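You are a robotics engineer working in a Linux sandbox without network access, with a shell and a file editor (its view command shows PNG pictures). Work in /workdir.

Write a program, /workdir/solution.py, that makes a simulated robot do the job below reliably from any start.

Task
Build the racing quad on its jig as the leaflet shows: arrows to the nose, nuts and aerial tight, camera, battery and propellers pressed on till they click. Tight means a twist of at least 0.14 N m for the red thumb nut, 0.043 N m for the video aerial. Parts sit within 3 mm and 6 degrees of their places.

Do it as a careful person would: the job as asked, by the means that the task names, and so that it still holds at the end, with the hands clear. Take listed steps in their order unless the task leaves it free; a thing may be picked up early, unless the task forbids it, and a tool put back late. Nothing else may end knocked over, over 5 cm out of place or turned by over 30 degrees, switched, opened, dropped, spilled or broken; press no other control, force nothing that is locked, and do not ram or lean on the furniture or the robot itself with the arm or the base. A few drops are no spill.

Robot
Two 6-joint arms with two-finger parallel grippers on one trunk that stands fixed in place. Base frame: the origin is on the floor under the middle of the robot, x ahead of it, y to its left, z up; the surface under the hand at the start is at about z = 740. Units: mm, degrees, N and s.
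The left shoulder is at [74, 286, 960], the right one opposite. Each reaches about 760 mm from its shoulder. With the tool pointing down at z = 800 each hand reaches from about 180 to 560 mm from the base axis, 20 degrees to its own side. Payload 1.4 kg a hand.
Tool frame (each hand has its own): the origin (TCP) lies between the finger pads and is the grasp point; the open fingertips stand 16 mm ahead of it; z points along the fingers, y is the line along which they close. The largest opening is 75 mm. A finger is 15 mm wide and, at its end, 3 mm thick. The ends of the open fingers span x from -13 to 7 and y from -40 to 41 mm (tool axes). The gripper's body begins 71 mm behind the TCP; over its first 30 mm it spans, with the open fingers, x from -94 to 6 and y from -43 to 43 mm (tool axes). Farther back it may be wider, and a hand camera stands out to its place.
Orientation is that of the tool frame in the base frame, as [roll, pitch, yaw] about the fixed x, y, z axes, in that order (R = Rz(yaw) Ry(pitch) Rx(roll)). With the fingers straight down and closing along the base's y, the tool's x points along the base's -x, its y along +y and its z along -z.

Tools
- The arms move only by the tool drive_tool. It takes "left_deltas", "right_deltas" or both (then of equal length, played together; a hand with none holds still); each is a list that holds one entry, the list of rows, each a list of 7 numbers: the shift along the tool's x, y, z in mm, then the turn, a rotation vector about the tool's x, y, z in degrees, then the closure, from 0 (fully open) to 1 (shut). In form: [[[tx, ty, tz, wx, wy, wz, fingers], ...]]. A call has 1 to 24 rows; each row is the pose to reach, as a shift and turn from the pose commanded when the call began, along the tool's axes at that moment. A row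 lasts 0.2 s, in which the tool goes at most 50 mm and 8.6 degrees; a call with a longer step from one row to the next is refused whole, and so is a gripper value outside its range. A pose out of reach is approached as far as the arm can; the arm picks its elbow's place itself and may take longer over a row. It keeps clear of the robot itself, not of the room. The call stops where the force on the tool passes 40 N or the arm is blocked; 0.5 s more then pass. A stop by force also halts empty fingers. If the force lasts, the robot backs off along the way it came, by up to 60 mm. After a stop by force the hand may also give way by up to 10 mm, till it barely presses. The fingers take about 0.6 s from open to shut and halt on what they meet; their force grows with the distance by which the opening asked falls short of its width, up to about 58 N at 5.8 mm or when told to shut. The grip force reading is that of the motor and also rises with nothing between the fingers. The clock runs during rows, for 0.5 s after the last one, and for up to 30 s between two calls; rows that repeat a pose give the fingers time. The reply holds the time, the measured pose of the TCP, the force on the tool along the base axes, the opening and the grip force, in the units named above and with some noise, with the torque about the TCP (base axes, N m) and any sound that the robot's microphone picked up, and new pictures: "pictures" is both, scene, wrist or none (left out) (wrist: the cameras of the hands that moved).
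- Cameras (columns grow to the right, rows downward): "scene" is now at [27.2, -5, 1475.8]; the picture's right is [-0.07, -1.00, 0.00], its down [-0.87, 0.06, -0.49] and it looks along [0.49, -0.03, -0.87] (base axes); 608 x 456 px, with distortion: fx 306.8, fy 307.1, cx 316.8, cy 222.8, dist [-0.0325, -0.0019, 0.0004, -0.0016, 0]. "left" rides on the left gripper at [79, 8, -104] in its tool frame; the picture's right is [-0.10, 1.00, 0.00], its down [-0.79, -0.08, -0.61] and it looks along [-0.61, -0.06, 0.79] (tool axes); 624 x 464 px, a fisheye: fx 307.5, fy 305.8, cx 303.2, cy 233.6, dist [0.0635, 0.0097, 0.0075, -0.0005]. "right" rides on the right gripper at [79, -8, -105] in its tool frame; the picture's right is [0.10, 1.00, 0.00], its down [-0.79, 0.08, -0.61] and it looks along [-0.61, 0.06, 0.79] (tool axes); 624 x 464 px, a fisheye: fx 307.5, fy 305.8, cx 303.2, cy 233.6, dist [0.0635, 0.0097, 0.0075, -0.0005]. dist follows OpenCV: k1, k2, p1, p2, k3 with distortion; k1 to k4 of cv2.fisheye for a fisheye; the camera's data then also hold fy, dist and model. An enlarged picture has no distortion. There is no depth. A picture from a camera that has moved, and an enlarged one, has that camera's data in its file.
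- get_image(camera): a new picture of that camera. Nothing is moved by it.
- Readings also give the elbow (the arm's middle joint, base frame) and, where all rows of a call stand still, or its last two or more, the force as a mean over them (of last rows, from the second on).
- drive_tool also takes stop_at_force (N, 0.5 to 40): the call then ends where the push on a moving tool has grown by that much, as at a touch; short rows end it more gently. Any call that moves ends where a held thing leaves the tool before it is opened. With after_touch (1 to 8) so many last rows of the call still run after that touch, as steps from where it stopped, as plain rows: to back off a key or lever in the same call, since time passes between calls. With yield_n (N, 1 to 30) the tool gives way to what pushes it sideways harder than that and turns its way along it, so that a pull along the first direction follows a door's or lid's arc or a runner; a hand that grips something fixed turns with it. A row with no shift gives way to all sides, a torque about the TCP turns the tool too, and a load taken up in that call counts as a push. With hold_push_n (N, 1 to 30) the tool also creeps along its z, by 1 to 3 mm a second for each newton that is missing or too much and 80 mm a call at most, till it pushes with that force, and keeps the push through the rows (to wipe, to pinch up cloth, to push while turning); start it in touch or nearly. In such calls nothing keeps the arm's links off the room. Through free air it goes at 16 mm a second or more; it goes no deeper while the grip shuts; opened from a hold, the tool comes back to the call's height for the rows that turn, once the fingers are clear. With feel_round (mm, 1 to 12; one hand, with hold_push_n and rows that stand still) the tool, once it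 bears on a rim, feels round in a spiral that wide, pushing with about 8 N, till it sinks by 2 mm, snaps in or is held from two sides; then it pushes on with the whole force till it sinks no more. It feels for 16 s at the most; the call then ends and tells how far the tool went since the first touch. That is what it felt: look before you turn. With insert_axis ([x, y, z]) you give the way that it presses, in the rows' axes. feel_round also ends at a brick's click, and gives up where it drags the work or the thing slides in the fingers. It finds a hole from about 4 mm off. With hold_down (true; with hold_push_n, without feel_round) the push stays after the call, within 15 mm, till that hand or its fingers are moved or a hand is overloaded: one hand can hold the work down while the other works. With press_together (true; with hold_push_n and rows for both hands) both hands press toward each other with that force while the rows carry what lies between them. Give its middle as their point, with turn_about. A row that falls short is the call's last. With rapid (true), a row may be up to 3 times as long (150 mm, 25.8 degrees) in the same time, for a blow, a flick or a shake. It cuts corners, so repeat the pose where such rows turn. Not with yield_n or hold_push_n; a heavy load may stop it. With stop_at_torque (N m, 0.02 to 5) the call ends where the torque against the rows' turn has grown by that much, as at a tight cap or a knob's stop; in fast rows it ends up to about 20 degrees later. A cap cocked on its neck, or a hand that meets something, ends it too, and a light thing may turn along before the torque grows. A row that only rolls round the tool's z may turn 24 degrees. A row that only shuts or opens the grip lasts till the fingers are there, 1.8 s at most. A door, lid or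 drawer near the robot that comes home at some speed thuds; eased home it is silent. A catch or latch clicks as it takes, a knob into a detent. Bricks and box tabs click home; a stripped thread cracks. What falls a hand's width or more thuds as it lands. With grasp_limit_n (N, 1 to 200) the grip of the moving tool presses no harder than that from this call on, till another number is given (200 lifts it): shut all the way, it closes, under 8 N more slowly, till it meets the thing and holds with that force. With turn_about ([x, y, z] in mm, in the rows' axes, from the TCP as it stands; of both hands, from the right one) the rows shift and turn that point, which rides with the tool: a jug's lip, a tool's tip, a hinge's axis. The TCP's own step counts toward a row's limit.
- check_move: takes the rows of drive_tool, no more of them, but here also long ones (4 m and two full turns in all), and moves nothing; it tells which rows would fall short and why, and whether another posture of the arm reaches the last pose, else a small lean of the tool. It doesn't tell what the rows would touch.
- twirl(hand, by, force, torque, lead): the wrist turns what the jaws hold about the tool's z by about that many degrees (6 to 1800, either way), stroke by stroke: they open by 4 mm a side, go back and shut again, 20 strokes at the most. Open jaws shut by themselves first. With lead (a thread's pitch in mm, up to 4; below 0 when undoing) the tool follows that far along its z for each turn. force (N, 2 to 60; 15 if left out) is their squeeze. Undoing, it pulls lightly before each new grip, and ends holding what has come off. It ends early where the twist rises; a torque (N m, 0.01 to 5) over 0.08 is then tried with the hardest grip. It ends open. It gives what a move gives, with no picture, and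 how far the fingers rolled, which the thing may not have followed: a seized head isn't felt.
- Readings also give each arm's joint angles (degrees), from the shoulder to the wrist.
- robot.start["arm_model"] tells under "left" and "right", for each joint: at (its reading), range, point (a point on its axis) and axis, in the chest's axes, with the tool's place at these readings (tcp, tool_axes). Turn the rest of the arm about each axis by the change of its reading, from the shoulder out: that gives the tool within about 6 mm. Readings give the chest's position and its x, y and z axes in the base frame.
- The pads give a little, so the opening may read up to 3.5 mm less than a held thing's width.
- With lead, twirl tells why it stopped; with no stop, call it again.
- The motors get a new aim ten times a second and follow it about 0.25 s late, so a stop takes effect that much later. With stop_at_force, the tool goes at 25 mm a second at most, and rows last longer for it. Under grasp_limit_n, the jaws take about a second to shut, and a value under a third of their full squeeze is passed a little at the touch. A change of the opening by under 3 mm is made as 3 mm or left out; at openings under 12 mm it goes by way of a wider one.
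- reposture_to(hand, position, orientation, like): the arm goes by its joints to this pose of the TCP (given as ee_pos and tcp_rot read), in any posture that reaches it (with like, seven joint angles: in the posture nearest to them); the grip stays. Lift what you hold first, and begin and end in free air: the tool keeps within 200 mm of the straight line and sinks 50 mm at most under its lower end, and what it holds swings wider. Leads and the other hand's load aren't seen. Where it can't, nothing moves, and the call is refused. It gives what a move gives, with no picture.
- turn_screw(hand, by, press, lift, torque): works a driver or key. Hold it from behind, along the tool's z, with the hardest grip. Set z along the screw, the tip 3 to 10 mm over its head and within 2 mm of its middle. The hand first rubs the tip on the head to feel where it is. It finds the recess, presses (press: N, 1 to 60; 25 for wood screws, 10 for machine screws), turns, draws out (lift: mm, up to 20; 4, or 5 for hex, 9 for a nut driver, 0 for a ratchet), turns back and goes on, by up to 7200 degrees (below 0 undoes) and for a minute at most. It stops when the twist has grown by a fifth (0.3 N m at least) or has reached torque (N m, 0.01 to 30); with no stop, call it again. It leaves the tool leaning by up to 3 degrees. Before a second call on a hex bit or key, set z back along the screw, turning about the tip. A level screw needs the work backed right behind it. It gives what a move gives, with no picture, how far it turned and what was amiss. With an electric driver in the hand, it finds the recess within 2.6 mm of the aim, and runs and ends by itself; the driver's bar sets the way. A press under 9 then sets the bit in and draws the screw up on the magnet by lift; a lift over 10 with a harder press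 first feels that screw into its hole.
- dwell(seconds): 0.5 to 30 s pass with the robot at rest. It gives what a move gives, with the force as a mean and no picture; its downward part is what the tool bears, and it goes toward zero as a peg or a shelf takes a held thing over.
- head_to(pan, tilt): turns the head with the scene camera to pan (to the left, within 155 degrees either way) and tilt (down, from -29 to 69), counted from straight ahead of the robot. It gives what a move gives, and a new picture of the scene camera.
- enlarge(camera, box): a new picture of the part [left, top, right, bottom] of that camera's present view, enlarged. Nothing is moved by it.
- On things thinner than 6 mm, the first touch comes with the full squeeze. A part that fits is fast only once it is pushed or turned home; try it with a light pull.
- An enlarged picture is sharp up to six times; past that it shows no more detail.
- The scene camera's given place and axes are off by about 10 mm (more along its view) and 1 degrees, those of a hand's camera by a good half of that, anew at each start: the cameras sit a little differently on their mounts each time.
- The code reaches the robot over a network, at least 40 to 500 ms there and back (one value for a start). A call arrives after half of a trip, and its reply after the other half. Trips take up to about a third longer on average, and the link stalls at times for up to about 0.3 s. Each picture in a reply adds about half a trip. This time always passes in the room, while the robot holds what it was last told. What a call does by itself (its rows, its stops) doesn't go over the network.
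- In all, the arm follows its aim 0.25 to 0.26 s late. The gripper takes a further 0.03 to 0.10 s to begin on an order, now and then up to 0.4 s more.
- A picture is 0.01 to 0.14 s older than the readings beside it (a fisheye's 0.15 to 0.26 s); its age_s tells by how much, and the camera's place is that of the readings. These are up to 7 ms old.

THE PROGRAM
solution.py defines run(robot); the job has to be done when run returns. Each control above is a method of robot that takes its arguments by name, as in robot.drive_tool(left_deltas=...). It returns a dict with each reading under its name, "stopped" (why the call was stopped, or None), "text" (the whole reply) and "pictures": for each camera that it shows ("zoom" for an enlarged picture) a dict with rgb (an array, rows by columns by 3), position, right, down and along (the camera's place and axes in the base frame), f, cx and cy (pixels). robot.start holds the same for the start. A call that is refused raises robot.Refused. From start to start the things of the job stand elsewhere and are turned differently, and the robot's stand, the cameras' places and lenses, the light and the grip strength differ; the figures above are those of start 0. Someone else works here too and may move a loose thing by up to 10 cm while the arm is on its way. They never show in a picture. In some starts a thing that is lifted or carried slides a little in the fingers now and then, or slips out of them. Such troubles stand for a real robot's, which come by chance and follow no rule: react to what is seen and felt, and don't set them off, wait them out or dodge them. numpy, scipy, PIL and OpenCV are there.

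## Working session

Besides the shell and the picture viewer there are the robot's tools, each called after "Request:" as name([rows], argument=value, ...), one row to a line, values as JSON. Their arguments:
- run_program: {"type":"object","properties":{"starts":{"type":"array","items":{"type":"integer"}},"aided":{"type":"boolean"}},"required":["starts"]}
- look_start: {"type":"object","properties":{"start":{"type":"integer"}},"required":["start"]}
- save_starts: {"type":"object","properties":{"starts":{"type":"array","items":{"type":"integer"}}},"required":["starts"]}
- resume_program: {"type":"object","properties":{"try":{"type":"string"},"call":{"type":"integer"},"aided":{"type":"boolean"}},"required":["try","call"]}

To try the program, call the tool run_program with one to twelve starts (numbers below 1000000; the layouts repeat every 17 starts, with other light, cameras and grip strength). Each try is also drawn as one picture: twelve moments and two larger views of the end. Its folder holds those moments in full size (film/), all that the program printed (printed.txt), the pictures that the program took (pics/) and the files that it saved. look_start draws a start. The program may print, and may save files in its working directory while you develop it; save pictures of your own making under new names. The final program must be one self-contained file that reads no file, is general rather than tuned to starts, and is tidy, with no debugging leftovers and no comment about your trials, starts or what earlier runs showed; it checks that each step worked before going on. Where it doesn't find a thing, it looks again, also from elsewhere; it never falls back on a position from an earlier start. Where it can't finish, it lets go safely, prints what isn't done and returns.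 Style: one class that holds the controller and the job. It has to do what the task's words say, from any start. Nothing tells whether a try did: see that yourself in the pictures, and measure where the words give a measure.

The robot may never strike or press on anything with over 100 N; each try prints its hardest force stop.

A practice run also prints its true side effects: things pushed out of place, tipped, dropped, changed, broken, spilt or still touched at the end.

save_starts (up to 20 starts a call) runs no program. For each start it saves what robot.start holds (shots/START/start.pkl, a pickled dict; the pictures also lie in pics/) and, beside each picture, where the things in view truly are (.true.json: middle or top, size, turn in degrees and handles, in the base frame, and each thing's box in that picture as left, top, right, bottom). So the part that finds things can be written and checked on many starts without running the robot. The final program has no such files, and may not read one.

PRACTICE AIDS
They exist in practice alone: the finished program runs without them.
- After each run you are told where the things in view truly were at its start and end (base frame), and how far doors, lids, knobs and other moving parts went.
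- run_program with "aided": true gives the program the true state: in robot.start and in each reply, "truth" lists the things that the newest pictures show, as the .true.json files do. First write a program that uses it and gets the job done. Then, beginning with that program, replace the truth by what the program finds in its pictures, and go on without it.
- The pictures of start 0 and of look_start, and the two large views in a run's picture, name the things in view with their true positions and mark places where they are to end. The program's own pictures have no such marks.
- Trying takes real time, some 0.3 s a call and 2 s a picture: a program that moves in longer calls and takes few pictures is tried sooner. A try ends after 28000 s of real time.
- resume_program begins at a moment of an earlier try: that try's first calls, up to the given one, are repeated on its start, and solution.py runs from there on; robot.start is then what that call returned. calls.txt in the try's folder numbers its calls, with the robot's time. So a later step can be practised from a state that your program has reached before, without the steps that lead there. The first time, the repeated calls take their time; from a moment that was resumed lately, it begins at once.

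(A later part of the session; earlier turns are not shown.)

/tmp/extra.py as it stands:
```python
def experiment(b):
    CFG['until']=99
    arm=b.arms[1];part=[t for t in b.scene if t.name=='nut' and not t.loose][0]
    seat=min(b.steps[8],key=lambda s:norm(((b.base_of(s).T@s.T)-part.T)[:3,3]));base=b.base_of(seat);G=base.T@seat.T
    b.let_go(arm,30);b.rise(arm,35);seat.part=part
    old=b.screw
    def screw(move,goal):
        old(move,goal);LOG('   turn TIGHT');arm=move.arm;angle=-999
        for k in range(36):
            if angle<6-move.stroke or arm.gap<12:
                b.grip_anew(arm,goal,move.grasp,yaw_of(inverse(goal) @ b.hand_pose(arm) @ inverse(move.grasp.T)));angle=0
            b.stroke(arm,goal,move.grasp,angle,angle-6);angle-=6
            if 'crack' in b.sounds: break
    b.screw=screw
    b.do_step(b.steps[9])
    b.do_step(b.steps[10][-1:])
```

```bash
cd /workdir; sed -n 1,390p src/h_builder.py
```

```text
# ---------------------------------------------------------------- the controller and the job

OPEN, HOVER = 75.0, 40.0
SQUEEZE, FULL_SQUEEZE = 45.0, 200.0
BEARING = 10.0  # how far the command lies under what the fingertips bear on
PITCH, TWISTS = 0.75, {"nut": 0.2, "aerial": 0.12}
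RESTS = {None: 0.0, "click": 2.0, "thread": 4.5}  # how high over its seat a part rests before it is made fast
CLICK_FORCES = (22, 30, 37)
HARDSHIP, PATIENCE = 12.0, 12
TRAILING = np.array([0.8, 2.0, 3.8])  # how far the hand stays behind in a descent: outward, sideways and up


class Trouble(Exception):
    """A step didn't work; it can be tried anew."""


class QuadBuilder:
    def __init__(self, robot):
        self.robot = robot
        self.forms, self.grasps, self.steps = make_forms(), make_grasps(), make_steps()
        self.scene, self.walls, self.table, self.jig, self.leaflet = [], [], None, None, None
        self.upset, self.sounds, self.last_seen, self.leads, self.moves, self.surveys = False, "", None, [], 0, 0
        self.arms = [self.make_arm(side, robot.start) for side in SIDES]

    @staticmethod
    def make_arm(side, start):
        """An arm's state; its aim is the reading at which it should come to rest under the present command."""
        read = pose(start[side + "_ee_pos"], turn("xyz", start[side + "_tcp_rot"]))
        lens = {key: value for key, value in start["pictures"][side].items() if key != "rgb"}
        mount = inverse(read) @ camera_pose(lens)
        return Record(side=side, read=read, aim=read, lens=lens, given_mount=mount, mount=mount, opening=OPEN, gap=OPEN,
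                      errors=0 * ERROR_SIZES, doubt=np.diag(ERROR_SIZES ** 2), last_look=posture_of(side, read),
                      held=None, grip=None, first_grip=None, width=0.0, parked=False, calibrated=False)

    # ------------------------------------------------------------ moving

    def note(self, reply):
        for arm in self.arms:
            arm.read = pose(reply[arm.side + "_ee_pos"], turn("xyz", reply[arm.side + "_tcp_rot"]))
            arm.gap = reply[arm.side + "_opening"]
        self.sounds += "".join(line for line in reply["text"].splitlines() if line.startswith("heard"))
        return reply

    def drive(self, arm, poses, openings=None, **options):
        """Commands the poses one after the other, a row each; gives the last reply."""
        openings = np.broadcast_to(arm.opening if openings is None else openings, len(poses))
        arm.parked = False
        for k in range(0, len(poses), 24):
            rows = [[*step_of(inverse(arm.aim) @ T).tolist(), float(np.clip(1 - opening / OPEN, 0, 1))]
                    for T, opening in zip(poses[k:k + 24], openings[k:])]
            reply = self.note(self.robot.drive_tool(**{arm.side + "_deltas": [rows]}, **options))
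            arm.aim, arm.opening = (arm.read if reply["stopped"] else poses[k + len(rows) - 1]), openings[k + len(rows) - 1]
            if arm.held and arm.gap < max(arm.width - 6, 1.5):
                self.report_slip(arm)
            if reply["stopped"]:
                break
        return reply

    def report_slip(self, arm):
        """The fingers have closed further: the part has turned in them, or is gone."""
        self.note(self.robot.dwell(seconds=1))
        part, arm.width = arm.held, arm.gap
        if arm.gap < 1.5:
            part.T, arm.held = self.held_pose(arm), None
            self.forget(part)
        raise Trouble(f"the {part.name} slipped in the fingers")

    def drive_freely(self, arm, poses, opening=None):
        stopped = self.drive(arm, poses, opening)["stopped"]
        if stopped:
            raise Trouble(f"the {arm.side} arm was stopped: {stopped}")

    def follow(self, arm, poses, opening=None, stride=40.0):
        """Goes through the poses in free air."""
        rows = [arm.aim]
        for before, T in zip([arm.aim, *poses], poses):
            if len(line(rows[-1], T, stride)) > 1 and before is not rows[-1]:
                rows += line(rows[-1], before, stride)
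                rows[-1] = before
        rows += line(rows[-1], poses[-1], stride)
        self.drive_freely(arm, rows[1:], opening)

    def hand_pose(self, arm):
        return true_tool(arm, arm.read, arm.errors)

    def set_opening(self, arm, opening, **options):
        """Moves the fingers, with the hand at ease where it is."""
        return self.drive(arm, [pose(arm.read[:3, 3], arm.aim[:3, :3])], opening, **options)

    def rise(self, arm, height):
        start = pose(self.hand_pose(arm)[:3, 3], true_tool(arm, arm.aim, arm.errors)[:3, :3])
        way = [within_reach(arm, T) if k > 0 else T for k, T in enumerate(line(start, raised(start, height + TRAILING[2]), 10))]
        self.follow(arm, list(command_for(arm, np.array(way))), stride=11)

    @staticmethod
    def around(arm, T, offsets):
        """The commands for T with these offsets: outward from the shoulder, towards the other arm and up."""
        out = unit((T[:3, 3] - shoulder_of(arm.side)) * (1, 1, 0))
        axes = np.array([out, SIDES[arm.side] * np.cross(out, UP), UP])
        return list(command_for(arm, np.array([shifted(T, offset @ axes) for offset in np.array(offsets)])))

    def descend(self, arm, T, height, beyond=0.0):
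        """Brings the hand down to T, or beyond it, at a steady pace and after a small swing.
        In this way the joints' friction and play always act alike, and the path can be repeated."""
        heights = np.r_[np.linspace(height, 0, int(height / 3.2) + 1), -np.linspace(0, beyond, int(beyond / 2.5) + 1)[1:]]
        sides = np.interp(heights, [0, height - 12, height], [0, 1, 7])
        path = [(6, 8, height + 3), (-4, 8, height + 6), *np.c_[0 * sides, sides, heights]]
        rows = self.around(arm, T, path - TRAILING)
        lead = line(arm.aim, raised(arm.aim, max(0, rows[0][2, 3] - arm.aim[2, 3])), 16)
        self.drive_freely(arm, lead[:-1] + line(lead[-1], rows[0], 25) + rows[1:])
        return arm.read[:3, 3] - command_for(arm, T)[:3, 3]

    def hover(self, arm, T, height=24):
        """Descends to T in free air, and takes up by how much the hand misses it."""
        miss = self.descend(arm, T, height)
        arm.aim = shifted(arm.aim, miss)

    def travel(self, arm, T, opening=None):
        """Takes the hand, with what it holds, through the air to T."""
        load = carry(arm.grip, arm.held.form.edges[::5, :3]) if arm.held else []
        space = map_space([thing for thing in self.scene if thing is not arm.held], self.walls)
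        way = way_between(space, arm, true_tool(arm, arm.aim, arm.errors), T, opening or arm.gap, load)
        if way is None:
            raise Trouble("no free way was found")
        self.follow(arm, list(links_of(arm.side, way)[0]), opening, 25 if arm.held else 40)

    def park(self, arm):
        if arm.parked:
            return
        goal = park_posture(arm.side)
        if self.scene:
            self.travel(arm, true_tool(arm, links_of(arm.side, goal)[0], arm.errors))
        else:
            self.follow(arm, list(links_of(arm.side, np.linspace(posture_of(arm.side, arm.aim), goal, 40))[0]))
        arm.parked = True

    def take_turn(self, arm):
        """Clears the bench for this arm."""
        for other in self.arms:
            if other is not arm:
                self.park(other)

    # ------------------------------------------------------------ looking with the head

    def enlarged(self, camera, low, high):
        return self.robot.enlarge(camera=camera, box=[int(v) for v in (*low, *high)])["pictures"]["zoom"]

    def view_table(self, pan, tilt):
        """A sharp view of the whole table from the head, with the table's tone and outline in it."""
        for arm in self.arms:
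            self.park(arm)
        lens = self.robot.head_to(pan=pan, tilt=tilt)["pictures"]["scene"]
        size = np.array(lens["rgb"].shape[1::-1])
        wide = make_view(self.enlarged("scene", (0, 0), size))
        table = table_tone(wide)
        outline = outline_of(table_patch(wide, table))
        uv = (outline - wide.centre) / wide.f * lens["f"] + (lens["cx"], lens["cy"])
        low, high, tile = np.maximum(uv.min(0) - 4, 0), np.minimum(uv.max(0) + 4, size), lens["f"] * np.array([0.495, 0.371])
        columns, rows = [np.linspace(a, b - t, int((b - a) / (t - 3)) + 1) for a, b, t in zip(low, high, tile)]
        view = make_view(stitch([self.enlarged("scene", (x, y), (x, y) + tile) for y in rows for x in columns]))
        view.table, view.outline = table, pixels(view, on_plane(wide, outline, TABLE_Z))
        label_colours(view, table, on_plane(view, view.outline, TABLE_Z))
        return view

    def find_fixtures(self, view):
        """Finds the jig, the stands and the walls; from then on, all places count from the jig."""
        scene = []
        for name in WOODEN:
            take_stock(view, self.forms, scene, [name], [])
            if not scene or scene[-1].name != name:
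                raise Trouble(f"the {name} was not found")
            view.spread = spread_of(7, 12, 1, 1)
            fit([view], scene, scene, 8)
            view.spread = None
        best_twin(view, scene[0], scene)
        for thing in scene:
            settle(thing, thing.T, level_spread(thing.T, 2.5, 0.15, 0.15, 2.5))
        self.scene, self.jig, self.table = scene, scene[0], on_plane(view, view.outline, TABLE_Z)
        self.last_seen = self.jig.T[:3, 3]
        settle(self.jig, flat(*self.jig.T[:2, 3], TABLE_Z, yaw_of(self.jig.T)), None)
        self.leaflet = find_leaflet(view, table_patch(view, view.table), self.forms["leaflet"])
        self.walls = [(middle, normal, np.inf) for middle, normal in long_edges(self.table) if 0.3 < normal[0] < 0.9]
        self.walls.append((self.leaflet.T[:3, 3], self.leaflet.T[:3, :3] @ turn("y", LEAFLET_LEAN)[:, 0], 210))

    def recognise(self, view):
        """Lays the view on what is known, and forgets the loose parts that are no longer where they were."""
        view.spread = spread_of(7, 12, 1, 1)
        if not find_bearings(view, self.scene, 60):
            raise Trouble("the head's camera did not find its bearings")
        view.spread = None
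        self.scene = [thing for thing in self.scene
                      if not thing.loose or thing.sought < 15 or thing.score > 0.5 or (thing.score > SEEN and rate(view, thing) > 0.8)]
        for thing in self.scene:
            take_pixels(view, thing)
            thing.T = thing.prior

    def survey(self, seats):
        """Looks the table over with the head's camera, each time a little differently, and finds the loose parts.
        Once the work has begun, a part for these seats that isn't plain to see is left to the hands' cameras."""
        view = self.view_table(4 * np.sin(2 * self.surveys), 58)
        labels, self.leads = view.labels.copy(), []
        self.surveys += 1
        if self.jig:
            self.recognise(view)
        else:
            self.find_fixtures(view)
        wanted = self.lacking(seats) if self.moves else []
        for part in self.find_parts(view, KINDS, False):
            if part.name in wanted and (part.merit < 1.5 or self.over_jig(part.T[:3, 3])):
                self.forget(part)
        view.labels = labels
        for name in self.lacking(seats):
            take_explained(view, self.scene)
            self.mask_leaflet(view)
            for low, high, _ in blobs(view, KINDS[name].colour, self.forms[name])[:3]:
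                ray = sight_lines(view, [(low + high) / 2])
                self.leads.append(view.T[:3, 3] + ray[0] * (trace(self.scene, view.T[:3, 3], ray)[0] - 10))

    def mask_leaflet(self, view):
        view.labels[cv2.dilate(inside(view, carry(self.leaflet.T, self.leaflet.form.edges[:, :3] * (1, 1.06, 1))), np.ones((3, 3))) > 0] = TAKEN

    def find_parts(self, view, names, fallen, hints=()):
        """Adds the parts of these kinds that the view shows and the scene lacks, and gives them.
        They may stand in the rack or on a free seat."""
        self.mask_leaflet(view)
        step = next(step for step in self.steps if any(seat.part is None for seat in step))
        hints = [*hints] + [("sleeve", rack.T @ pose((x, 0, 6))) for rack in self.scene if rack.name == "rack" for x in (-55, 0, 55)]
        hints += [(seat.name, raised(self.place_of(seat), RESTS[seat.fastening])) for seat in step if seat.part is None and self.moves]
        known = len(self.scene)
        take_stock(view, self.forms, self.scene, names, hints, fallen)
        for thing in self.scene[known:]:
            best_twin(view, thing, self.scene)
            settle(thing, grounded(view, thing), level_spread(thing.T, 3, *((2.5, 2.5) if thing.leaning else (0.15, 0.15)), 2.5))
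            thing.loose, thing.sure = True, fallen or not KINDS[thing.name].attitudes or (not self.moves and tilt_of(thing.T) < 30)
        return self.scene[known:]

    # ------------------------------------------------------------ looking with a hand

    def zoom(self, arm, points):
        """A view from the hand's camera that takes in these points."""
        local = carry(inverse(true_camera(arm, arm.read, arm.errors)), points)
        angles = np.arctan2(norm(local[:, :2]), local[:, 2])[:, None]
        centre = np.array([arm.lens["cx"], arm.lens["cy"]])
        uv = (centre + arm.lens["f"] * angles * (1 + 0.06 * angles ** 2) * unit(local[:, :2])).clip((70, 0), (550, 460))
        half = np.clip((uv.max(0) - uv.min(0)).max() / 2 + 15, 100, 225)
        middle = np.clip((uv.max(0) + uv.min(0)) / 2, half, (620 - half, 460 - half))
        picture = self.enlarged(arm.side, middle - half, middle + half)
        arm.read = camera_pose(picture) @ inverse(arm.given_mount)
        view = make_view(picture, *expect_camera(arm, arm.read))
        view.riders = [(body("hand", hand_shape(arm.gap), None), inverse(arm.mount))]
        return view

    def find_fingers(self, arm):
        """Measures where the hand's camera sits, from the fingers in its picture."""
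        hand = body("hand", hand_shape(arm.gap), self.hand_pose(arm))
        view = self.zoom(arm, carry(hand.T, hand.form.edges[:, :3]))
        hand.T, view.riders, tried = view.T @ inverse(arm.mount), [], []
        for depth in (0, -5, 5, -10, 10):
            view.T = view.prior @ pose((0, 0, depth))
            view.spread = spread_of(5, 8, 0.6, 0.6)
            lock_on(view, [hand], [], 39)
            fit([view], [hand], [], 14)
            tried.append((hand.score, inverse(hand.T) @ view.T))
        score, mount = max(tried, key=lambda trial: trial[0])
        if score < 0.5:
            raise Trouble(f"the {arm.side} fingers were not made out")
        arm.mount = mount

    def look(self, arm, points, target=None):
        """Fits the camera, the things in view and the part in the hand to a new picture around the points."""
        view = self.zoom(arm, points)
        others = [thing for thing in self.scene if thing is not arm.held]
        for thing in others:
            thing.T, thing.score, thing.sought = thing.prior, 0.0, 0
        if arm.held:
            self.fit_held(arm, view, others)
        things = [thing for thing in others if in_frame(view, pixels(view, carry(thing.T, thing.form.edges[::20, :3]))).any()]
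        distance = norm(np.mean(points, 0) - view.T[:3, 3])
        doubt = np.sqrt(np.trace(view.spread[:3, :3]) + np.radians(distance) ** 2 * np.trace(view.spread[3:, 3:]))
        view.placed = find_bearings(view, things, int(np.clip((1.5 * doubt + 3) * view.f / distance, 16, 120)))
        if not view.placed:
            return view
        learn_errors(arm, view)
        if target and target.score < 0.55:
            found = seek(view, target, others, target.spread + level_spread(target.T, 3, 0.3, 0.3, 3), 10)
            if found.score > target.score + 0.04:
                target.T, target.score, target.doubt = found.T, found.score, found.doubt
        for thing in things:
            if thing.loose and thing.score > (SEEN if thing is target else 0.55):
                settle(thing, grounded(view, thing), thing.doubt + level_spread(thing.T, 0.6, 0.1, 0.1, 0.6))
            elif thing.score < SEEN or thing.loose:
                thing.T = thing.prior
        return view

    def fit_held(self, arm, view, others):
        """Measures how the part sits in the fingers, where it may have slid."""
        part, hand = arm.held, view.T @ inverse(arm.mount)
        settle(part, hand @ arm.first_grip, None)
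        found = seek(view, part, others, spread_within(arm.first_grip, (0.7, 0.3, 0.7, 0.7, 1.5, 0.7)), 1)
        slid = seek(view, part, others, spread_within(arm.first_grip, (2.5, 0.4, 2.5, 1, 6, 1)), 3 if found.score > 0.6 else 12)
        if slid.score > max(found.score + 0.06, SEEN):
            found, arm.first_grip = slid, inverse(hand) @ slid.T
        part.T, part.score, part.sought, arm.grip = found.T, found.score, found.sought, inverse(hand) @ found.T
        view.riders.append((part, inverse(arm.mount) @ arm.grip))

    def calibrate(self, arm):
        """Learns the arm's errors from some looks at the jig."""
        self.park(arm)
        self.find_fingers(arm)
        self.take_turn(arm)
        middle = self.jig.T[:3, 3]
        out = unit((middle - shoulder_of(arm.side)) * (1, 1, 0))
        bearing = np.degrees(np.arctan2(out[1], out[0]))
        for height, roll in (170, 0), (130, 45 * SIDES[arm.side]):
            place = middle + height * UP - max(30, norm((middle - shoulder_of(arm.side))[:2]) - 440) * out
            self.travel(arm, pose(place, turn("z", bearing + roll) @ DOWN @ turn("y", -10)))
            if not self.look(arm, carry(self.jig.T, 1.3 * self.jig.form.corners)).placed:
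                raise Trouble(f"the {arm.side} hand's camera did not make out the jig")
        arm.calibrated = True

    def spot(self, arm, point, names, hints=()):
        """Seeks parts of these kinds in a wide picture around a point."""
        view = self.look(arm, point + 100 * np.c_[CORNERS, np.zeros(4)])
        view.spread = None
        label_colours(view, table_tone(view), 0.88 * self.table + 0.12 * self.jig.T[:3, 3])
        take_explained(view, self.scene)
        for thing in [rider for rider, _ in view.riders] + [thing for thing in self.scene if thing.loose and thing.name in names]:
            take_pixels(view, thing)
        self.find_parts(view, names, True, hints)

    def search(self, seats):
        """Goes over the table with the hands' cameras till the parts for these seats are found."""
        low, high = self.table.min(0), self.table.max(0)
        grid = [np.array([x, y, TABLE_Z]) for x in (low[0] + 120, low[0] + 290) for y in np.arange(low[1] + 100, high[1], 180)]
        grid.sort(key=lambda point: norm(point - self.last_seen))
        likely = self.leads + [self.last_seen * (1, 1, 0) + (TABLE_Z + 15) * UP]
        for point, roll in [(p, roll) for roll in (0, 70, -70) for p in likely] + [(p, 0) for p in grid]:
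            arm, tool = vantage(map_space(self.scene, self.walls), self.arms, point, roll + 25 * np.sin(self.surveys))
            if arm and on_table(self.table, point, -30):
                self.take_turn(arm)
                self.travel(arm, tool, OPEN)
                self.spot(arm, point, self.lacking(seats))
                if not self.lacking(seats):
                    return
        raise Trouble(f"a {self.lacking(seats)[0]} was not found")

    # ------------------------------------------------------------ taking a part and laying it down

    @staticmethod
    def surroundings(T, form, margin):
        """Points around a part, for a picture to take in."""
        return (carry(T, form.corners)[:, None] + margin * np.c_[CORNERS, np.zeros(4)]).reshape(-1, 3)

    def forget(self, part):
        self.scene, self.last_seen = [thing for thing in self.scene if thing is not part], part.T[:3, 3]

    def approach(self, arm, part, tool, opening):
        """Brings the hand over a pose at the part, and makes sure of the part from there."""
        self.take_turn(arm)
        self.travel(arm, raised(tool, HOVER + 20), opening)
        self.hover(arm, raised(tool, HOVER))
        view = self.look(arm, self.surroundings(part.T, part.form, 45), part)
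        if part.score < (SEEN if part.sure else 0.7):
            self.forget(part)
            self.spot(arm, self.last_seen, [part.name], [(part.name, part.T)] * int(part.score > SEEN))
            raise Trouble(f"the {part.name} does not lie as expected")
        if best_twin(view, part, self.scene):
            raise Trouble(f"the {part.name} lies another way round")

    def take(self, move):
        """Closes the fingers on the part as planned."""
        arm, part, grasp = move.arm, move.part, move.grasp
        relative, planned = inverse(part.T) @ move.start @ grasp.T, carry(part.T, part.form.middle)
        self.approach(arm, part, part.T @ relative, move.opening)
        if norm(carry(part.T, part.form.middle) - planned) > 15 or tilt_of(part.T @ relative @ inverse(move.start @ grasp.T)) > 8:
            raise Trouble(f"the {part.name} has moved")
        for _ in range(4):
            trailed = self.descend(arm, part.T @ relative, HOVER)
            arm.aim = shifted(arm.aim, np.clip(trailed, -2, 2))
            self.look(arm, self.surroundings(part.T, part.form, 10), part)
            miss = inverse(part.T @ relative) @ self.hand_pose(arm)
            if part.score < SEEN or norm(miss[:3, 3] * (1, 0.7, 1)) < 1.6:
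                break
        if part.score < SEEN or norm(miss[:3, 3]) > 3.5:
            raise Trouble(f"the fingers did not get round the {part.name}")
        self.set_opening(arm, 0, grasp_limit_n=SQUEEZE)
        miss = inverse(part.T @ relative) @ self.hand_pose(arm)
        if not (arm.gap > 2 if grasp.rough else -4.5 < arm.gap - grasp.width < 2):
```

```bash
cd /workdir; sed -n 390,780p src/h_builder.py
```

```text
        if not (arm.gap > 2 if grasp.rough else -4.5 < arm.gap - grasp.width < 2):
            self.set_opening(arm, move.opening)
            self.forget(part)
            raise Trouble(f"the {part.name} was not grasped")
        arm.held, arm.width = part, arm.gap
        arm.grip = arm.first_grip = pose_of(step_of(inverse(miss)) * (1, 0, 1, 0, 1, 0)) @ inverse(grasp.T)

    def lift(self, arm):
        """Raises the hand till what it holds is clear of the pins and studs."""
        place = self.held_pose(arm)[:3, 3] if arm.held else self.hand_pose(arm)[:3, 3]
        self.rise(arm, max(HOVER, TABLE_Z + 90 - place[2]) if self.over_jig(place) else HOVER)

    def over_jig(self, point):
        return self.jig and np.abs(carry(inverse(self.jig.T), point)[:2]).max() < 100

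    def drag(self, move):
        """Draws the part over the table with the fingertips on its top."""
        arm, part = move.arm, move.part
        middle = carry(part.T, part.form.middle)
        self.approach(arm, part, move.tool, 0)
        tool = shifted(move.tool, carry(part.T, part.form.middle) - middle)
        self.descend(arm, tool, HOVER, BEARING)
        tool = raised(tool, -BEARING - TRAILING[2])
        self.forget(part)
        self.drive_freely(arm, list(command_for(arm, np.array(line(tool, shifted(tool, move.shift + 8 * unit(move.shift)), 6)))))
        self.lift(arm)

    def held_pose(self, arm):
        return self.hand_pose(arm) @ arm.grip

    def line_up(self, arm, goal, height, margin=12):
        """Holds the part that high over its goal, which is a function as it follows the looks."""
        part = arm.held
        self.travel(arm, raised(goal() @ inverse(arm.grip), height + 25))
        for _ in range(4):
            self.hover(arm, raised(goal() @ inverse(arm.grip), height))
            view = self.look(arm, np.vstack([self.surroundings(raised(goal(), h), part.form, margin) for h in (height, 0)]))
            miss = step_of(inverse(raised(goal(), height)) @ self.held_pose(arm))
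            if norm(miss[:3]) < 3 and norm(miss[3:]) < 2:
                return view.placed and part.score > 0.15
        return False

    def check_room(self, arm, goal):
        """Makes sure that the hand can take the part to its goal, as the part now sits in the fingers."""
        space, tool = map_space([thing for thing in self.scene if thing is not arm.held], self.walls), goal @ inverse(arm.grip)
        if hand_room(space, raised(tool, 1.5)[None], arm.gap).min() < -1 or joint_room(posture_for(arm, tool)) < 0:
            raise Trouble(f"the {arm.held.name} has slid too far in the fingers")

    def let_go(self, arm, opening):
        arm.held = None
        self.set_opening(arm, opening)

    def lay_down(self, move):
        """Puts the part on the table."""
        arm, part = move.arm, move.part
        if move.grasp.rough:
            self.travel(arm, raised(move.goal @ inverse(arm.grip), 30))
        elif self.line_up(arm, lambda: move.goal, 12, 150):
            self.check_room(arm, move.goal)
        self.descend(arm, raised(move.goal @ inverse(arm.grip), -1), 24)
        place = shifted(move.goal, (self.held_pose(arm) - move.goal)[:3, 3] * (1, 1, 0))
        self.let_go(arm, move.release)
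        settle(part, place, level_spread(place, 2, 0.15, 0.15, 3))
        if move.grasp.rough or part.score < SEEN:
            self.forget(part)
        self.lift(arm)

    # ------------------------------------------------------------ seating a part

    def miss_of(self, arm, goal):
        """Looks where the held part is, from its goal."""
        if not self.look(arm, self.surroundings(self.held_pose(arm), arm.held.form, 15)).placed:
            raise Trouble("the hand's camera did not find its bearings")
        return (self.held_pose(arm) - goal())[:3, 3]

    def landings(self, arm, goal, seat, height):
        """Lowers the part again and again, and yields its height whenever it has got onto its guides.
        The pictures may mislead by a bias, most of it along the line of sight; each miss rules some biases out."""
        if np.isfinite(height):
            yield height
        self.lift(arm)
        if not self.line_up(arm, goal, seat.entry + 7):
            raise Trouble(f"the {seat.name} could not be lined up")
        sight = unit((self.held_pose(arm) - true_camera(arm, arm.read, arm.errors))[:3, 3])
        draws = np.random.default_rng(self.moves).normal(size=(600, 4))
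        biases = 0.6 * draws[:, :3] + 1.6 * draws[:, 3:] * sight
        odds, heights, allowance = np.ones(len(biases)), [], np.zeros(3)
        lead = -0.3 * seat.lean * goal()[:3, 0]
        for _ in range(12):
            self.check_room(arm, goal())
            trailed = self.descend(arm, shifted(goal(), lead + allowance + (seat.entry + 1) * UP) @ inverse(arm.grip), 24, beyond=11)
            miss = self.miss_of(arm, goal) - lead
            if self.clicked() or (miss[2] < seat.entry - 3 and norm(miss[:2]) < 3.5):
                yield miss[2]
                self.rise(arm, seat.entry)
            else:
                heights.append(miss[2] - seat.entry)
            odds *= np.where(norm((miss - biases)[:, :2]) < 0.9, 0.15, 1)
            weights = odds * (0.2 + np.exp(-0.5 * (np.median(heights or 0) - biases[:, 2]) ** 2))
            likeliest = biases[np.argmax((norm(biases[:, None, :2] - biases[:, :2]) < 0.9) @ weights)]
            allowance = (likeliest - trailed.clip(-3, 3)) * (1, 1, 0)
        raise Trouble(f"the {seat.name} did not go on")

    def push_home(self, arm, goal, seat, height):
        """Wiggles the part down its guides, and gives the height at which it comes to rest."""
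        for depth in (7, 11, 15):
            heights = np.linspace(max(height - 9, 2 - depth), -depth, max(6, int(height / 3)))
            sways = np.linspace(4, 2, len(heights)) * 1j ** np.arange(len(heights))
            tool = goal() @ inverse(arm.grip)
            rows = self.around(arm, shifted(tool, seat.lean * goal()[:3, 0]), np.c_[sways.real, sways.imag, heights])
            self.drive_freely(arm, line(arm.aim, rows[0], 25) + rows[1:] + self.around(arm, tool, [(0, 0, -depth)]))
            height = self.miss_of(arm, goal)[2]
            if height < RESTS[seat.fastening] + 1.5:
                break
        return height

    def press(self, arm, force):
        """Presses the held part straight down and eases off again; each joint is commanded past its place by as much as it gives."""
        posture = posture_of(arm.side, pose(arm.read[:3, 3], arm.aim[:3, :3]))
        forces = np.r_[np.arange(3, force, 3), force, force, np.arange(force - 5, 0, -5), 0]
        self.drive(arm, list(links_of(arm.side, posture + np.outer(forces, give_of(arm.side, posture, arm.grip[:3, 3])))[0]))

    def clicked(self):
        return "snap" in self.sounds

    def click(self, arm, height):
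        """Presses ever harder till the part clicks, but only once if it seems to rest on a ledge; tells if that is all that can be done."""
        for force in CLICK_FORCES:
            if self.clicked():
                break
            if force > CLICK_FORCES[0] and height > RESTS["click"] + 2:
                return False
            self.press(arm, force)
        return True

    def put(self, move):
        """Puts the held part on its seat and makes it fast."""
        arm, part, seat = move.arm, move.part, move.seat
        base = self.base_of(seat)
        relative = inverse(base.T) @ move.goal

        def goal():
            return base.T @ relative

        self.sounds, height = "", self.height_on(seat, part)
        try:
            for height in self.landings(arm, goal, seat, height):
                height = self.push_home(arm, goal, seat, height)
                if seat.fastening != "click" or self.click(arm, height):
                    break
        except Trouble:
            if not (self.clicked() and arm.held):
                raise
            height = 0.0
        settle(part, raised(goal(), height), spread_of(0.3, 1, 0.3, 1))
        try:
            if seat.fastening == "thread":
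                self.screw(move, goal(), height)
            elif seat.fastening and not self.clicked():
                raise Trouble(f"the {part.name} did not click")
        finally:
            self.let_go(arm, move.release)
        if seat.fastening:
            self.fill(seat, part, goal())
        self.rise(arm, 35)
        self.check_seated(arm, part, goal, seat)

    def check_seated(self, arm, part, goal, seat):
        """Looks where the part has come to lie; one that isn't made fast has to be seen home."""
        view = self.look(arm, self.surroundings(goal(), part.form, 25))
        found = seek(view, body(part.name, part.form, goal()), [thing for thing in self.scene if thing is not part], spread_of(0.3, 2.5, 1.5, 1), 4)
        miss = step_of(inverse(goal()) @ found.T)
        if not seat.fastening and (found.score < SEEN or miss[2] > 2.5 or norm(miss[3:]) > 4):
            settle(part, found.T, found.spread)
            raise Trouble(f"the {part.name} is not home")
        self.fill(seat, part, found.T if found.score > 0.45 else goal())

    @staticmethod
    def fill(seat, part, T):
        settle(part, T, spread_of(0.3, 0.3, 0.3, 1))
        part.loose, seat.part = False, part

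    def swing(self, arm, goal, hold, start, end, stride):
        """The commands that turn the hand's hold on a part about the goal's axis, from one angle to another."""
        angles = np.linspace(start, end, int(abs(end - start) / stride) + 2)
        return list(command_for(arm, np.array([goal @ flat(0, 0, 0, angle) @ hold for angle in angles])))

    def stroke(self, arm, goal, hold, start, end, **options):
        """Turns the part clockwise; tells if that was stopped, and the twist that is read at the end."""
        rows = self.swing(arm, raised(goal, -2), hold, start, end, 8.1)
        reply = self.drive(arm, line(arm.aim, rows[0], 40) + rows[1:] + rows[-1:], **options)
        return reply["stopped"], reply[arm.side + "_ft_torque"][2]

    def grip_anew(self, arm, goal, grasp, angle):
        """Lets go of a part on its thread, turns back above it and takes it again."""
        self.set_opening(arm, grasp.width + 10)
        rows = self.swing(arm, raised(goal, 26), grasp.T, angle, 0, 17)
        self.drive(arm, [raised(arm.aim, 14), *line(raised(arm.aim, 14), rows[0], 110), *rows], rapid=True)
        for _ in range(4):
            trailed = self.descend(arm, goal @ grasp.T, 24)
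            arm.aim = shifted(arm.aim, np.clip(trailed, -2.5, 2.5))
            if norm(trailed) < 2.5:
                break
        self.set_opening(arm, 0, grasp_limit_n=FULL_SQUEEZE)

    def screw(self, move, goal, height):
        """Turns the part down its thread, stroke by stroke, and in small steps once it bites, till two readings show it tight."""
        arm, part, grasp, wanted = move.arm, move.part, move.grasp, TWISTS[move.part.name]
        hold, angle, turned, careful, idle, twists = inverse(arm.grip), 0.0, 0.0, False, [], [0.0]
        arm.held, move.seat.begun = None, True
        while turned < 9 * 360:
            place = raised(goal, max(0.0, height - PITCH * turned / 360))
            settle(part, place, part.spread)
            if angle < 6 - move.stroke or arm.gap < grasp.width - 5:
                self.grip_anew(arm, place, grasp, angle)
                hold, angle = grasp.T, 0.0
            end = max(angle - 8 if careful else -180, -move.stroke)
            stopped, twist = self.stroke(arm, place, hold, angle, end, **({} if careful else {"stop_at_torque": 0.5 * wanted}))
            if stopped:
                end = yaw_of(inverse(goal) @ self.hand_pose(arm) @ inverse(hold))
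            elif angle - end > 30:
                idle.append(twist)
            twists.append(0.0 if stopped else twist - np.median(idle or 0.02))
            if np.mean(sorted(twists[-12:])[-2:]) > wanted:
                return
            angle, turned, careful = end, turned + angle - end, stopped or twists[-1] > 0.35 * wanted
        raise Trouble(f"the {part.name} did not get tight")

    # ------------------------------------------------------------ planning

    def base_of(self, seat):
        return seat.base.part if seat.base else self.jig

    def place_of(self, seat):
        return self.base_of(seat).T @ seat.T

    def height_on(self, seat, part):
        """How high the part sits on the seat's guides; infinite if it isn't on them.  A begun thread holds it there."""
        misses = [step_of(inverse(self.place_of(seat)) @ T) for T in alike_poses(part.name, part.T) if part.name == seat.name]
        if seat.begun and misses and norm(carry(part.T, part.form.middle) - carry(self.place_of(seat), part.form.middle)) < 15:
            return np.clip(misses[0][2], 0, RESTS["thread"])
        return min([miss[2] for miss in misses if norm(miss[:2]) < 3 and miss[2] < seat.entry - 2 and norm(miss[3:]) < 15], default=np.inf)

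    def lacking(self, seats):
        """The kinds of which fewer parts are known than these seats need."""
        names = [seat.name for seat in seats]
        return [name for name in dict.fromkeys(names) if sum(part.loose and part.name == name for part in self.scene) < names.count(name)]

    def plan(self, seats):
        """The next move towards filling one of the seats.  Parts that lie on the jig come first."""
        places = [self.place_of(seat) for seat in seats]
        space = map_space(self.scene + [body(s.name, self.forms[s.name], T) for s, T in zip(seats, places)], self.walls)
        goals = [rate_site(space, self.arms, self.grasps[s.name], alike_poses(s.name, T), s.entry + 38, s.fastening == "thread")
                 for s, T in zip(seats, places)]
        parts = [part for part in self.scene if part.loose and part.name in [seat.name for seat in seats]]
        parts = [part for part in parts if self.over_jig(part.T[:3, 3])] or parts
        for part, (seat, goal) in product(parts, zip(seats, goals)):
            move = first_move(self.arms, self.grasps[seat.name], goal, goal)
            if np.isfinite(move.cost + self.height_on(seat, part)):
                move.part, move.seat, move.start = part, seat, raised(move.goal, self.height_on(seat, part))
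                return move
        space = map_space(self.scene, self.walls)
        starts = [rate_site(space, self.arms, self.grasps[part.name], alike_poses(part.name, part.T)) for part in parts]
        best = Record(cost=np.inf, hardship=np.inf)
        for by_stops in (False, True):
            for part, start in zip(parts, starts):
                if by_stops and (best.cost < REGRASP_COST + 6 or not np.isfinite(start.costs).any()):
                    continue
                stops = self.stops_for(part) if by_stops else ()
                for seat, goal, place in zip(seats, goals, places):
                    if seat.name == part.name:
                        move = first_move(self.arms, self.grasps[part.name], start, goal, stops)
                        move.part, move.seat = part, seat
                        move.cost += (max(T[0, 3] for T in places) - place[0, 3]) / 25
                        best = min(best, move, key=lambda m: m.cost)
        if best.hardship > HARDSHIP:
            best = min([best] + [self.plan_rough(space, part) for part in parts], key=lambda m: m.hardship)
        if not np.isfinite(best.cost):
            raise Trouble(f"no way was found to move the {parts[0].name}")
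        return best

    def plan_rough(self, space, part):
        """A way to get the part out of an awkward place."""
        others = map_space([thing for thing in self.scene if thing is not part], self.walls)
        move = best_drag(space, others, self.table, self.arms, self.grasps[part.name], part)
        if move.hardship > 2 * HARDSHIP:
            move = min(move, best_pinch(space, others, self.table, self.arms, part), key=lambda m: m.hardship)
        return move

    def stops_for(self, part):
        """Rated places on the table where the part can be laid down and grasped anew."""
        space = map_space([thing for thing in self.scene if thing is not part], self.walls)
        attitudes = [(0, 0)] + (STOPOVERS.get(part.name, []) if tilt_of(part.T) > 40 else [])
        return [rate_site(space, self.arms, self.grasps[part.name], alike_poses(part.name, T))
                for T in free_places(space, self.table, part.name, part.form, attitudes)]

    # ------------------------------------------------------------ the job

    def do_move(self, seats):
        move = self.plan(seats)
        if move.grasp is None:
            return self.drag(move)
        try:
            self.take(move)
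            if move.final:
                self.put(move)
            else:
                self.lift(move.arm)
                self.lay_down(move)
        except Trouble:
            move.grasp.cost += 2
            raise

    def set_aside(self, arm):
        """Lays whatever the hand holds on a free spot of the table."""
        space = map_space([thing for thing in self.scene if thing is not arm.held], self.walls)
        grasp = Record(T=inverse(arm.grip), width=arm.gap + 1, rough=True)
        move = best_release(space, self.table, arm, arm.held, self.held_pose(arm), grasp)
        if not np.isfinite(move.cost):
            raise Trouble(f"no place was found to lay the {arm.held.name} down")
        self.lay_down(move)

    def clear_hands(self):
        for arm in self.arms:
            if not arm.parked and arm.read[2, 3] < TABLE_Z + 150:
                self.lift(arm)
            if arm.held:
                self.set_aside(arm)

    def prepare(self, seats):
        """Gets the hands empty and the parts for these seats found."""
        if self.upset:
            self.clear_hands()
        if self.upset or self.lacking(seats):
            self.survey(seats)
        for arm in self.arms:
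            if not arm.calibrated:
                self.calibrate(arm)
        if self.lacking(seats):
            self.search(seats)
        self.upset = False

    def do_step(self, step):
        """Fills the step's seats, and tries anew after a trouble while the patience lasts."""
        trouble = Trouble("it took too many moves")
        for _ in range(PATIENCE + 4 * len(step)):
            seats = [seat for seat in step if seat.part is None]
            if not seats:
                return
            try:
                self.prepare(seats)
                self.moves += 1
                self.do_move(seats)
            except (Trouble, self.robot.Refused) as error:
                trouble, self.upset = error, True
                print(f"Looking again: {error}.")
        if any(seat.part is None for seat in step):
            raise Trouble(trouble)

    def withdraw(self):
        """Empties the hands and takes them out of the way."""
        for _ in range(3):
            try:
                self.clear_hands()
                for arm in self.arms:
                    self.park(arm)
                return
            except (Trouble, self.robot.Refused):
                continue
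        for arm in self.arms:
            if arm.held:
                self.drive(arm, [raised(arm.aim, -10 * k) for k in range(1, 25)], stop_at_force=8)
                self.let_go(arm, OPEN)
                self.lift(arm)

    def run(self):
        try:
            for step in self.steps:
                self.do_step(step)
            print("The quad is built.")
        except Trouble as trouble:
            print(f"Stopped: {trouble}. Not done:", ", ".join(seat.name for step in self.steps for seat in step if seat.part is None))
        self.withdraw()


def run(robot):
    QuadBuilder(robot).run()
```

```bash
cd /workdir; cat dev/hook.py; cat dl.sh; ls runs/034_start28 | head -20; ls runs/034_start28/film
```

```text
# ======== development harness
import pickle, json, os, time, traceback, io, sys
np.set_printoptions(precision=1, suppress=True, linewidth=220)
CFG = json.load(open('/workdir/dev/cfg.json'))
DEBUG = 0
def LOG(*a): print(*a, file=open('log.txt', 'a'))
class _P(pickle.Pickler):
    def persistent_id(self, o): return self.ids.get(id(o))
class _U(pickle.Unpickler):
    def persistent_load(self, k): return self.objs[k]
def _objs(b):
    d = {'f:' + n: f for n, f in b.forms.items()}; d.update(forms=b.forms, grasps=b.grasps, robot=b.robot); return d
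def save_state(b, f, extra=None):
    p = _P(open(f, 'wb')); p.ids = {id(o): k for k, o in _objs(b).items()}; p.dump(({k: v for k, v in b.__dict__.items() if not callable(v)}, extra))
def load_state(b, f):
    u = _U(open(f, 'rb')); u.objs = _objs(b); d, extra = u.load(); b.__dict__.update(d)
    for st in b.steps:
        for s in st: s.__dict__.setdefault('begun', False)
    for t in b.scene: t.__dict__.setdefault('sure', True)
    for r in [*b.scene, *b.arms]:
        for k, v in vars(r).items():
            if getattr(v, 'shape', 0) == (4, 4): setattr(r, k, pose(v[:3, 3], Rotation.from_matrix(v[:3, :3]).as_matrix()))
    return extra
class Spy:
    def __init__(s, robot, n=0): s.r, s.n, s.start, s.Refused = robot, n, robot.start, robot.Refused
    def __getattr__(s, name):
        def f(**k):
            r = getattr(s.r, name)(**k); s.n += 1; s.last = r
            if name not in ('enlarge', 'head_to', 'check_move', 'get_image'):
                h = k.get('hand') or ('left' if 'left_deltas' in k else 'right' if 'right_deltas' in k else 'left')
                rows = k.get(h + '_deltas', [[]])[0]
                odd = [l for l in r['text'].split('\n') if not l.startswith(('left', 'right', 'time', 'chest', 'head'))]
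                LOG(f'  {s.n} {name[:5]} {h[0]} n{len(rows)}', ' '.join(f'{a[:9]}={b}' for a, b in k.items() if 'deltas' not in a and a not in ('hand', 'insert_axis')), np.array(r[h + '_ee_pos']),
                    'F', np.array(r[h + '_wrist_force']).round(0), *(('T', np.array(r[h + '_ft_torque']) * 100) if CFG.get('torque') else ()), 'o', r[h + '_opening'], 'g', r[h + '_grasp_force'], r['stopped'] or '', ' '.join(odd))
            return r
        return f
def overlay(view, things, scene):
    im = np.clip(view.rgb, 0, 255).astype(np.uint8).copy()
    for t in things:
        s = visible_edges(view, t, scene, 300)
        if len(s.points) < 4: continue
        find_edges(s, 3); ok = (s.match > .25) & (np.abs(misses(s)[0]) < 1.5)
        for p, o in zip(pixels(view, carry(t.T, s.points)), ok): cv2.circle(im, (int(p[0] * 16), int(p[1] * 16)), 12, (0, 255, 0) if o else (255, 0, 255), -1, cv2.LINE_AA, 4)
    return im
def short(n): return ''.join(w[:2] for w in n.split())
class Dev(QuadBuilder):
    def enlarged(self, camera, low, high):
        p = super().enlarged(camera, low, high); self._pic = p; return p
    def look(self, arm, points, *a, **k):
        n = self.robot.n + 1; t0 = time.process_time(); grip = arm.grip; first = arm.first_grip; self._pic = None; self.__dict__.pop('_view', None)
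        save_state(self, f'look{n}.pkl', (arm.side, points, a, k))
        try: return super().look(arm, points, *a, **k)
        finally:
            view = self.__dict__.pop('_view', None); self._pic = None
            if view is not None:
                others = [t for t in self.scene if t is not arm.held]
                e = inverse(view.prior) @ view.T; tip = step_of(arm.mount @ e @ inverse(arm.mount)); tip[:3] = (view.T @ inverse(arm.mount))[:3, :3] @ tip[:3]
                shown = [t for t in self.scene if len(visible_edges(view, t, others, 30).points) > 3]
                LOG(f'  {n} LOOK f{view.f:.0f} {time.process_time() - t0:.1f}s tip', tip, ' '.join(f'{short(t.name)}{100 * t.score:.0f}' for t in shown if t.sought > 15),
                    *(('grip', step_of(arm.grip @ inverse(grip)), 'SLID' * (arm.first_grip is not first)) if arm.held else ()))
                cv2.imwrite(f'ov{n}.jpg', overlay(view, shown + [view.riders[0][0]], others)[..., ::-1])
    def zoom(self, arm, points):
        self._view = super().zoom(arm, points); return self._view
    def find_fingers(self, arm):
        super().find_fingers(arm); self.__dict__.pop('_view', None); LOG('mount', arm.side, step_of(arm.mount @ inverse(arm.given_mount)), step_of(inverse(arm.given_mount) @ arm.mount))
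    def do_move(self, seats):
        k = self.moves; done = sum(s.part is not None for st in self.steps for s in st)
        self._pic = None; save_state(self, f'state{k}.pkl', self.robot.n); LOG(f'MOVE {k} done {done} call {self.robot.n}')
        if done >= CFG.get('until', 99): raise SystemExit
        try: super().do_move(seats)
        except Trouble as e: LOG('TROUBLE', e); raise
    def take(self, move, *a, **k):
        T = move.grasp.T; P = lambda T: round(np.degrees(np.arctan2(-T[2, 0], -T[2, 2])))
        LOG(' pick', move.part.name, move.arm.side, 'cost %.1f' % move.cost, 'final' if move.final else 'stop', 'w', move.grasp.width, 'at', T[:3, 3].round(), 'pitch', P(move.start @ T), P(move.goal @ T), 'open', move.opening, move.release, 'stroke', getattr(move, 'stroke', 'ROUGH'), 'from', move.start[:3, 3].round(), 'to', move.goal[:3, 3].round())
        return super().take(move, *a, **k)
    def drag(self, move):
        LOG(' pick', move.part.name, move.arm.side, 'cost %.1f' % move.cost, 'drag', move.part.T[:3, 3], move.shift); super().drag(move)
    def push_home(self, *a):
        LOG(' ON'); return super().push_home(*a)
    def press(self, arm, force):
        LOG(' PRESS', force); return super().press(arm, force)
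    def check_seated(self, arm, part, goal, seat):
        try: super().check_seated(arm, part, goal, seat)
        finally: LOG(' seated', not part.loose, step_of(inverse(goal()) @ part.T))
    def find_parts(self, view, names, fallen, *a):
        t0 = time.process_time(); new = super().find_parts(view, names, fallen, *a)
        LOG('SPOT' if fallen else 'FOUND', self.robot.n, ' '.join(f'{short(t.name)}{carry(t.T, t.form.middle).round().astype(int)}' + ('t%.0f' % tilt_of(t.T)) * bool(tilt_of(t.T) > 1) + f' s{t.score:.2f} m{t.merit:.2f}' for t in new if self.moves or tilt_of(t.T) > 1), 'n', len(self.scene), '%.0fs' % (time.process_time() - t0))
        if fallen: cv2.imwrite(f'sp{self.robot.n}.jpg', overlay(view, new, self.scene)[..., ::-1])
        return new
    def spot(self, arm, point, names, *a):
        save_state(self, f'spot{self.robot.n + 1}.pkl', (arm.side, point, (names, *a), {})); super().spot(arm, point, names, *a)
    def survey(self, seats):
        super().survey(seats)
        if self.leads: LOG('LEADS', *[p.round() for p in self.leads])
    def prepare(self, seats):
        self._pic = None; save_state(self, f'prep{self.robot.n}.pkl', self.robot.n)
        try: super().prepare(seats)
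        except Trouble as e: LOG('TROUBLE in prepare', e); raise
    def stroke(self, arm, goal, hold, start, end, *a, **k):
        m = (self.hand_pose(arm) - goal @ flat(0, 0, 0, start) @ hold)[:3, 3]
        stopped, lag = super().stroke(arm, goal, hold, start, end, *a, **k)
        LOG(f"   turn {start:.0f} {yaw_of(inverse(goal) @ self.hand_pose(arm) @ inverse(hold)):.0f} lag {step_of(arm.read @ inverse(arm.aim))[5]:.1f} Tz {self.robot.last[arm.side + '_ft_torque'][2]} o {arm.gap}", m if start == 0 else '', 'STOP' * bool(stopped))
        return stopped, lag
    def miss_of(self, arm, goal):
        r = super().miss_of(arm, goal); LOG(' at', step_of(inverse(goal()) @ self.held_pose(arm))); return r
    def descend(self, arm, T, height, beyond=0):
        r = super().descend(arm, T, height, beyond); H = self.hand_pose(arm); out = unit((T[:3, 3] - shoulder_of(arm.side)) * (1, 1, 0))
        if not beyond: LOG('   miss', np.array([out, SIDES[arm.side] * np.cross(out, UP), UP]) @ (H - T)[:3, 3], step_of(H @ inverse(T))[3:], 'r%.0f' % norm((T[:3, 3] - shoulder_of(arm.side))[:2]))
        return r
    def recognise(self, view):
        old = list(self.scene); super().recognise(view)
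        LOG('SURVEY', self.robot.n, 'gone', [short(t.name) for t in old if not any(t is x for x in self.scene)])
    def get_ready(self): self.prepare(self.steps[0])
exec(open('/workdir/dev/extra.py').read())
def run(robot):
    resumed = robot.start.get('time', 0) > 0 or 'arm_model' not in robot.start
    if resumed:
        start = pickle.load(open(f"/workdir/runs/{CFG['try']}/start.pkl", 'rb'))
        spy = Spy(robot); spy.start = start; b = Dev(spy); spy.n = load_state(b, f"/workdir/runs/{CFG['try']}/{CFG['state']}.pkl")
        if CFG['state'].startswith('look'): spy.n = int(CFG['state'][4:]) - 1
    else:
        start = robot.start; b = Dev(Spy(robot))
    pickle.dump(start, open('start.pkl', 'wb'))
    try: (experiment if 'experiment' in globals() else Dev.run)(b)
    except SystemExit: pass
    except Trouble as e: LOG('END', e)
    except Exception: LOG(traceback.format_exc()); print(traceback.format_exc()[-120:])
#!/bin/bash
grep -E "DROP|SPOT|FOUND|TROUBLE|GIVEUP|pick|seated" runs/$1/log.txt | grep -vE "^(FOUND|SPOT) [0-9]+  n" | sed -E 's/ n [0-9]+ [0-9]+s$//; s/ open .* from / from /; s/ w [0-9.]+ at / /; s/ +/ /g; s/\.0//g; s/\.([] ])/\1/g; s/ jig \[[^]]*\]//; s/seated True.*/OK/' | uniq -c | sed -E 's/^ +1 //' | cut -c1-${2:-150}
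calls.txt
film
film.png
log.txt
look102.pkl
look105.pkl
look107.pkl
look109.pkl
look114.pkl
look116.pkl
look118.pkl
look120.pkl
look123.pkl
look126.pkl
look128.pkl
look135.pkl
look137.pkl
look139.pkl
look141.pkl
look144.pkl
00_0s.png
01_43s.png
02_87s.png
03_133s.png
04_200s.png
05_284s.png
06_392s.png
07_512s.png
08_658s.png
09_728s.png
10_838s.png
11_923s.png
```

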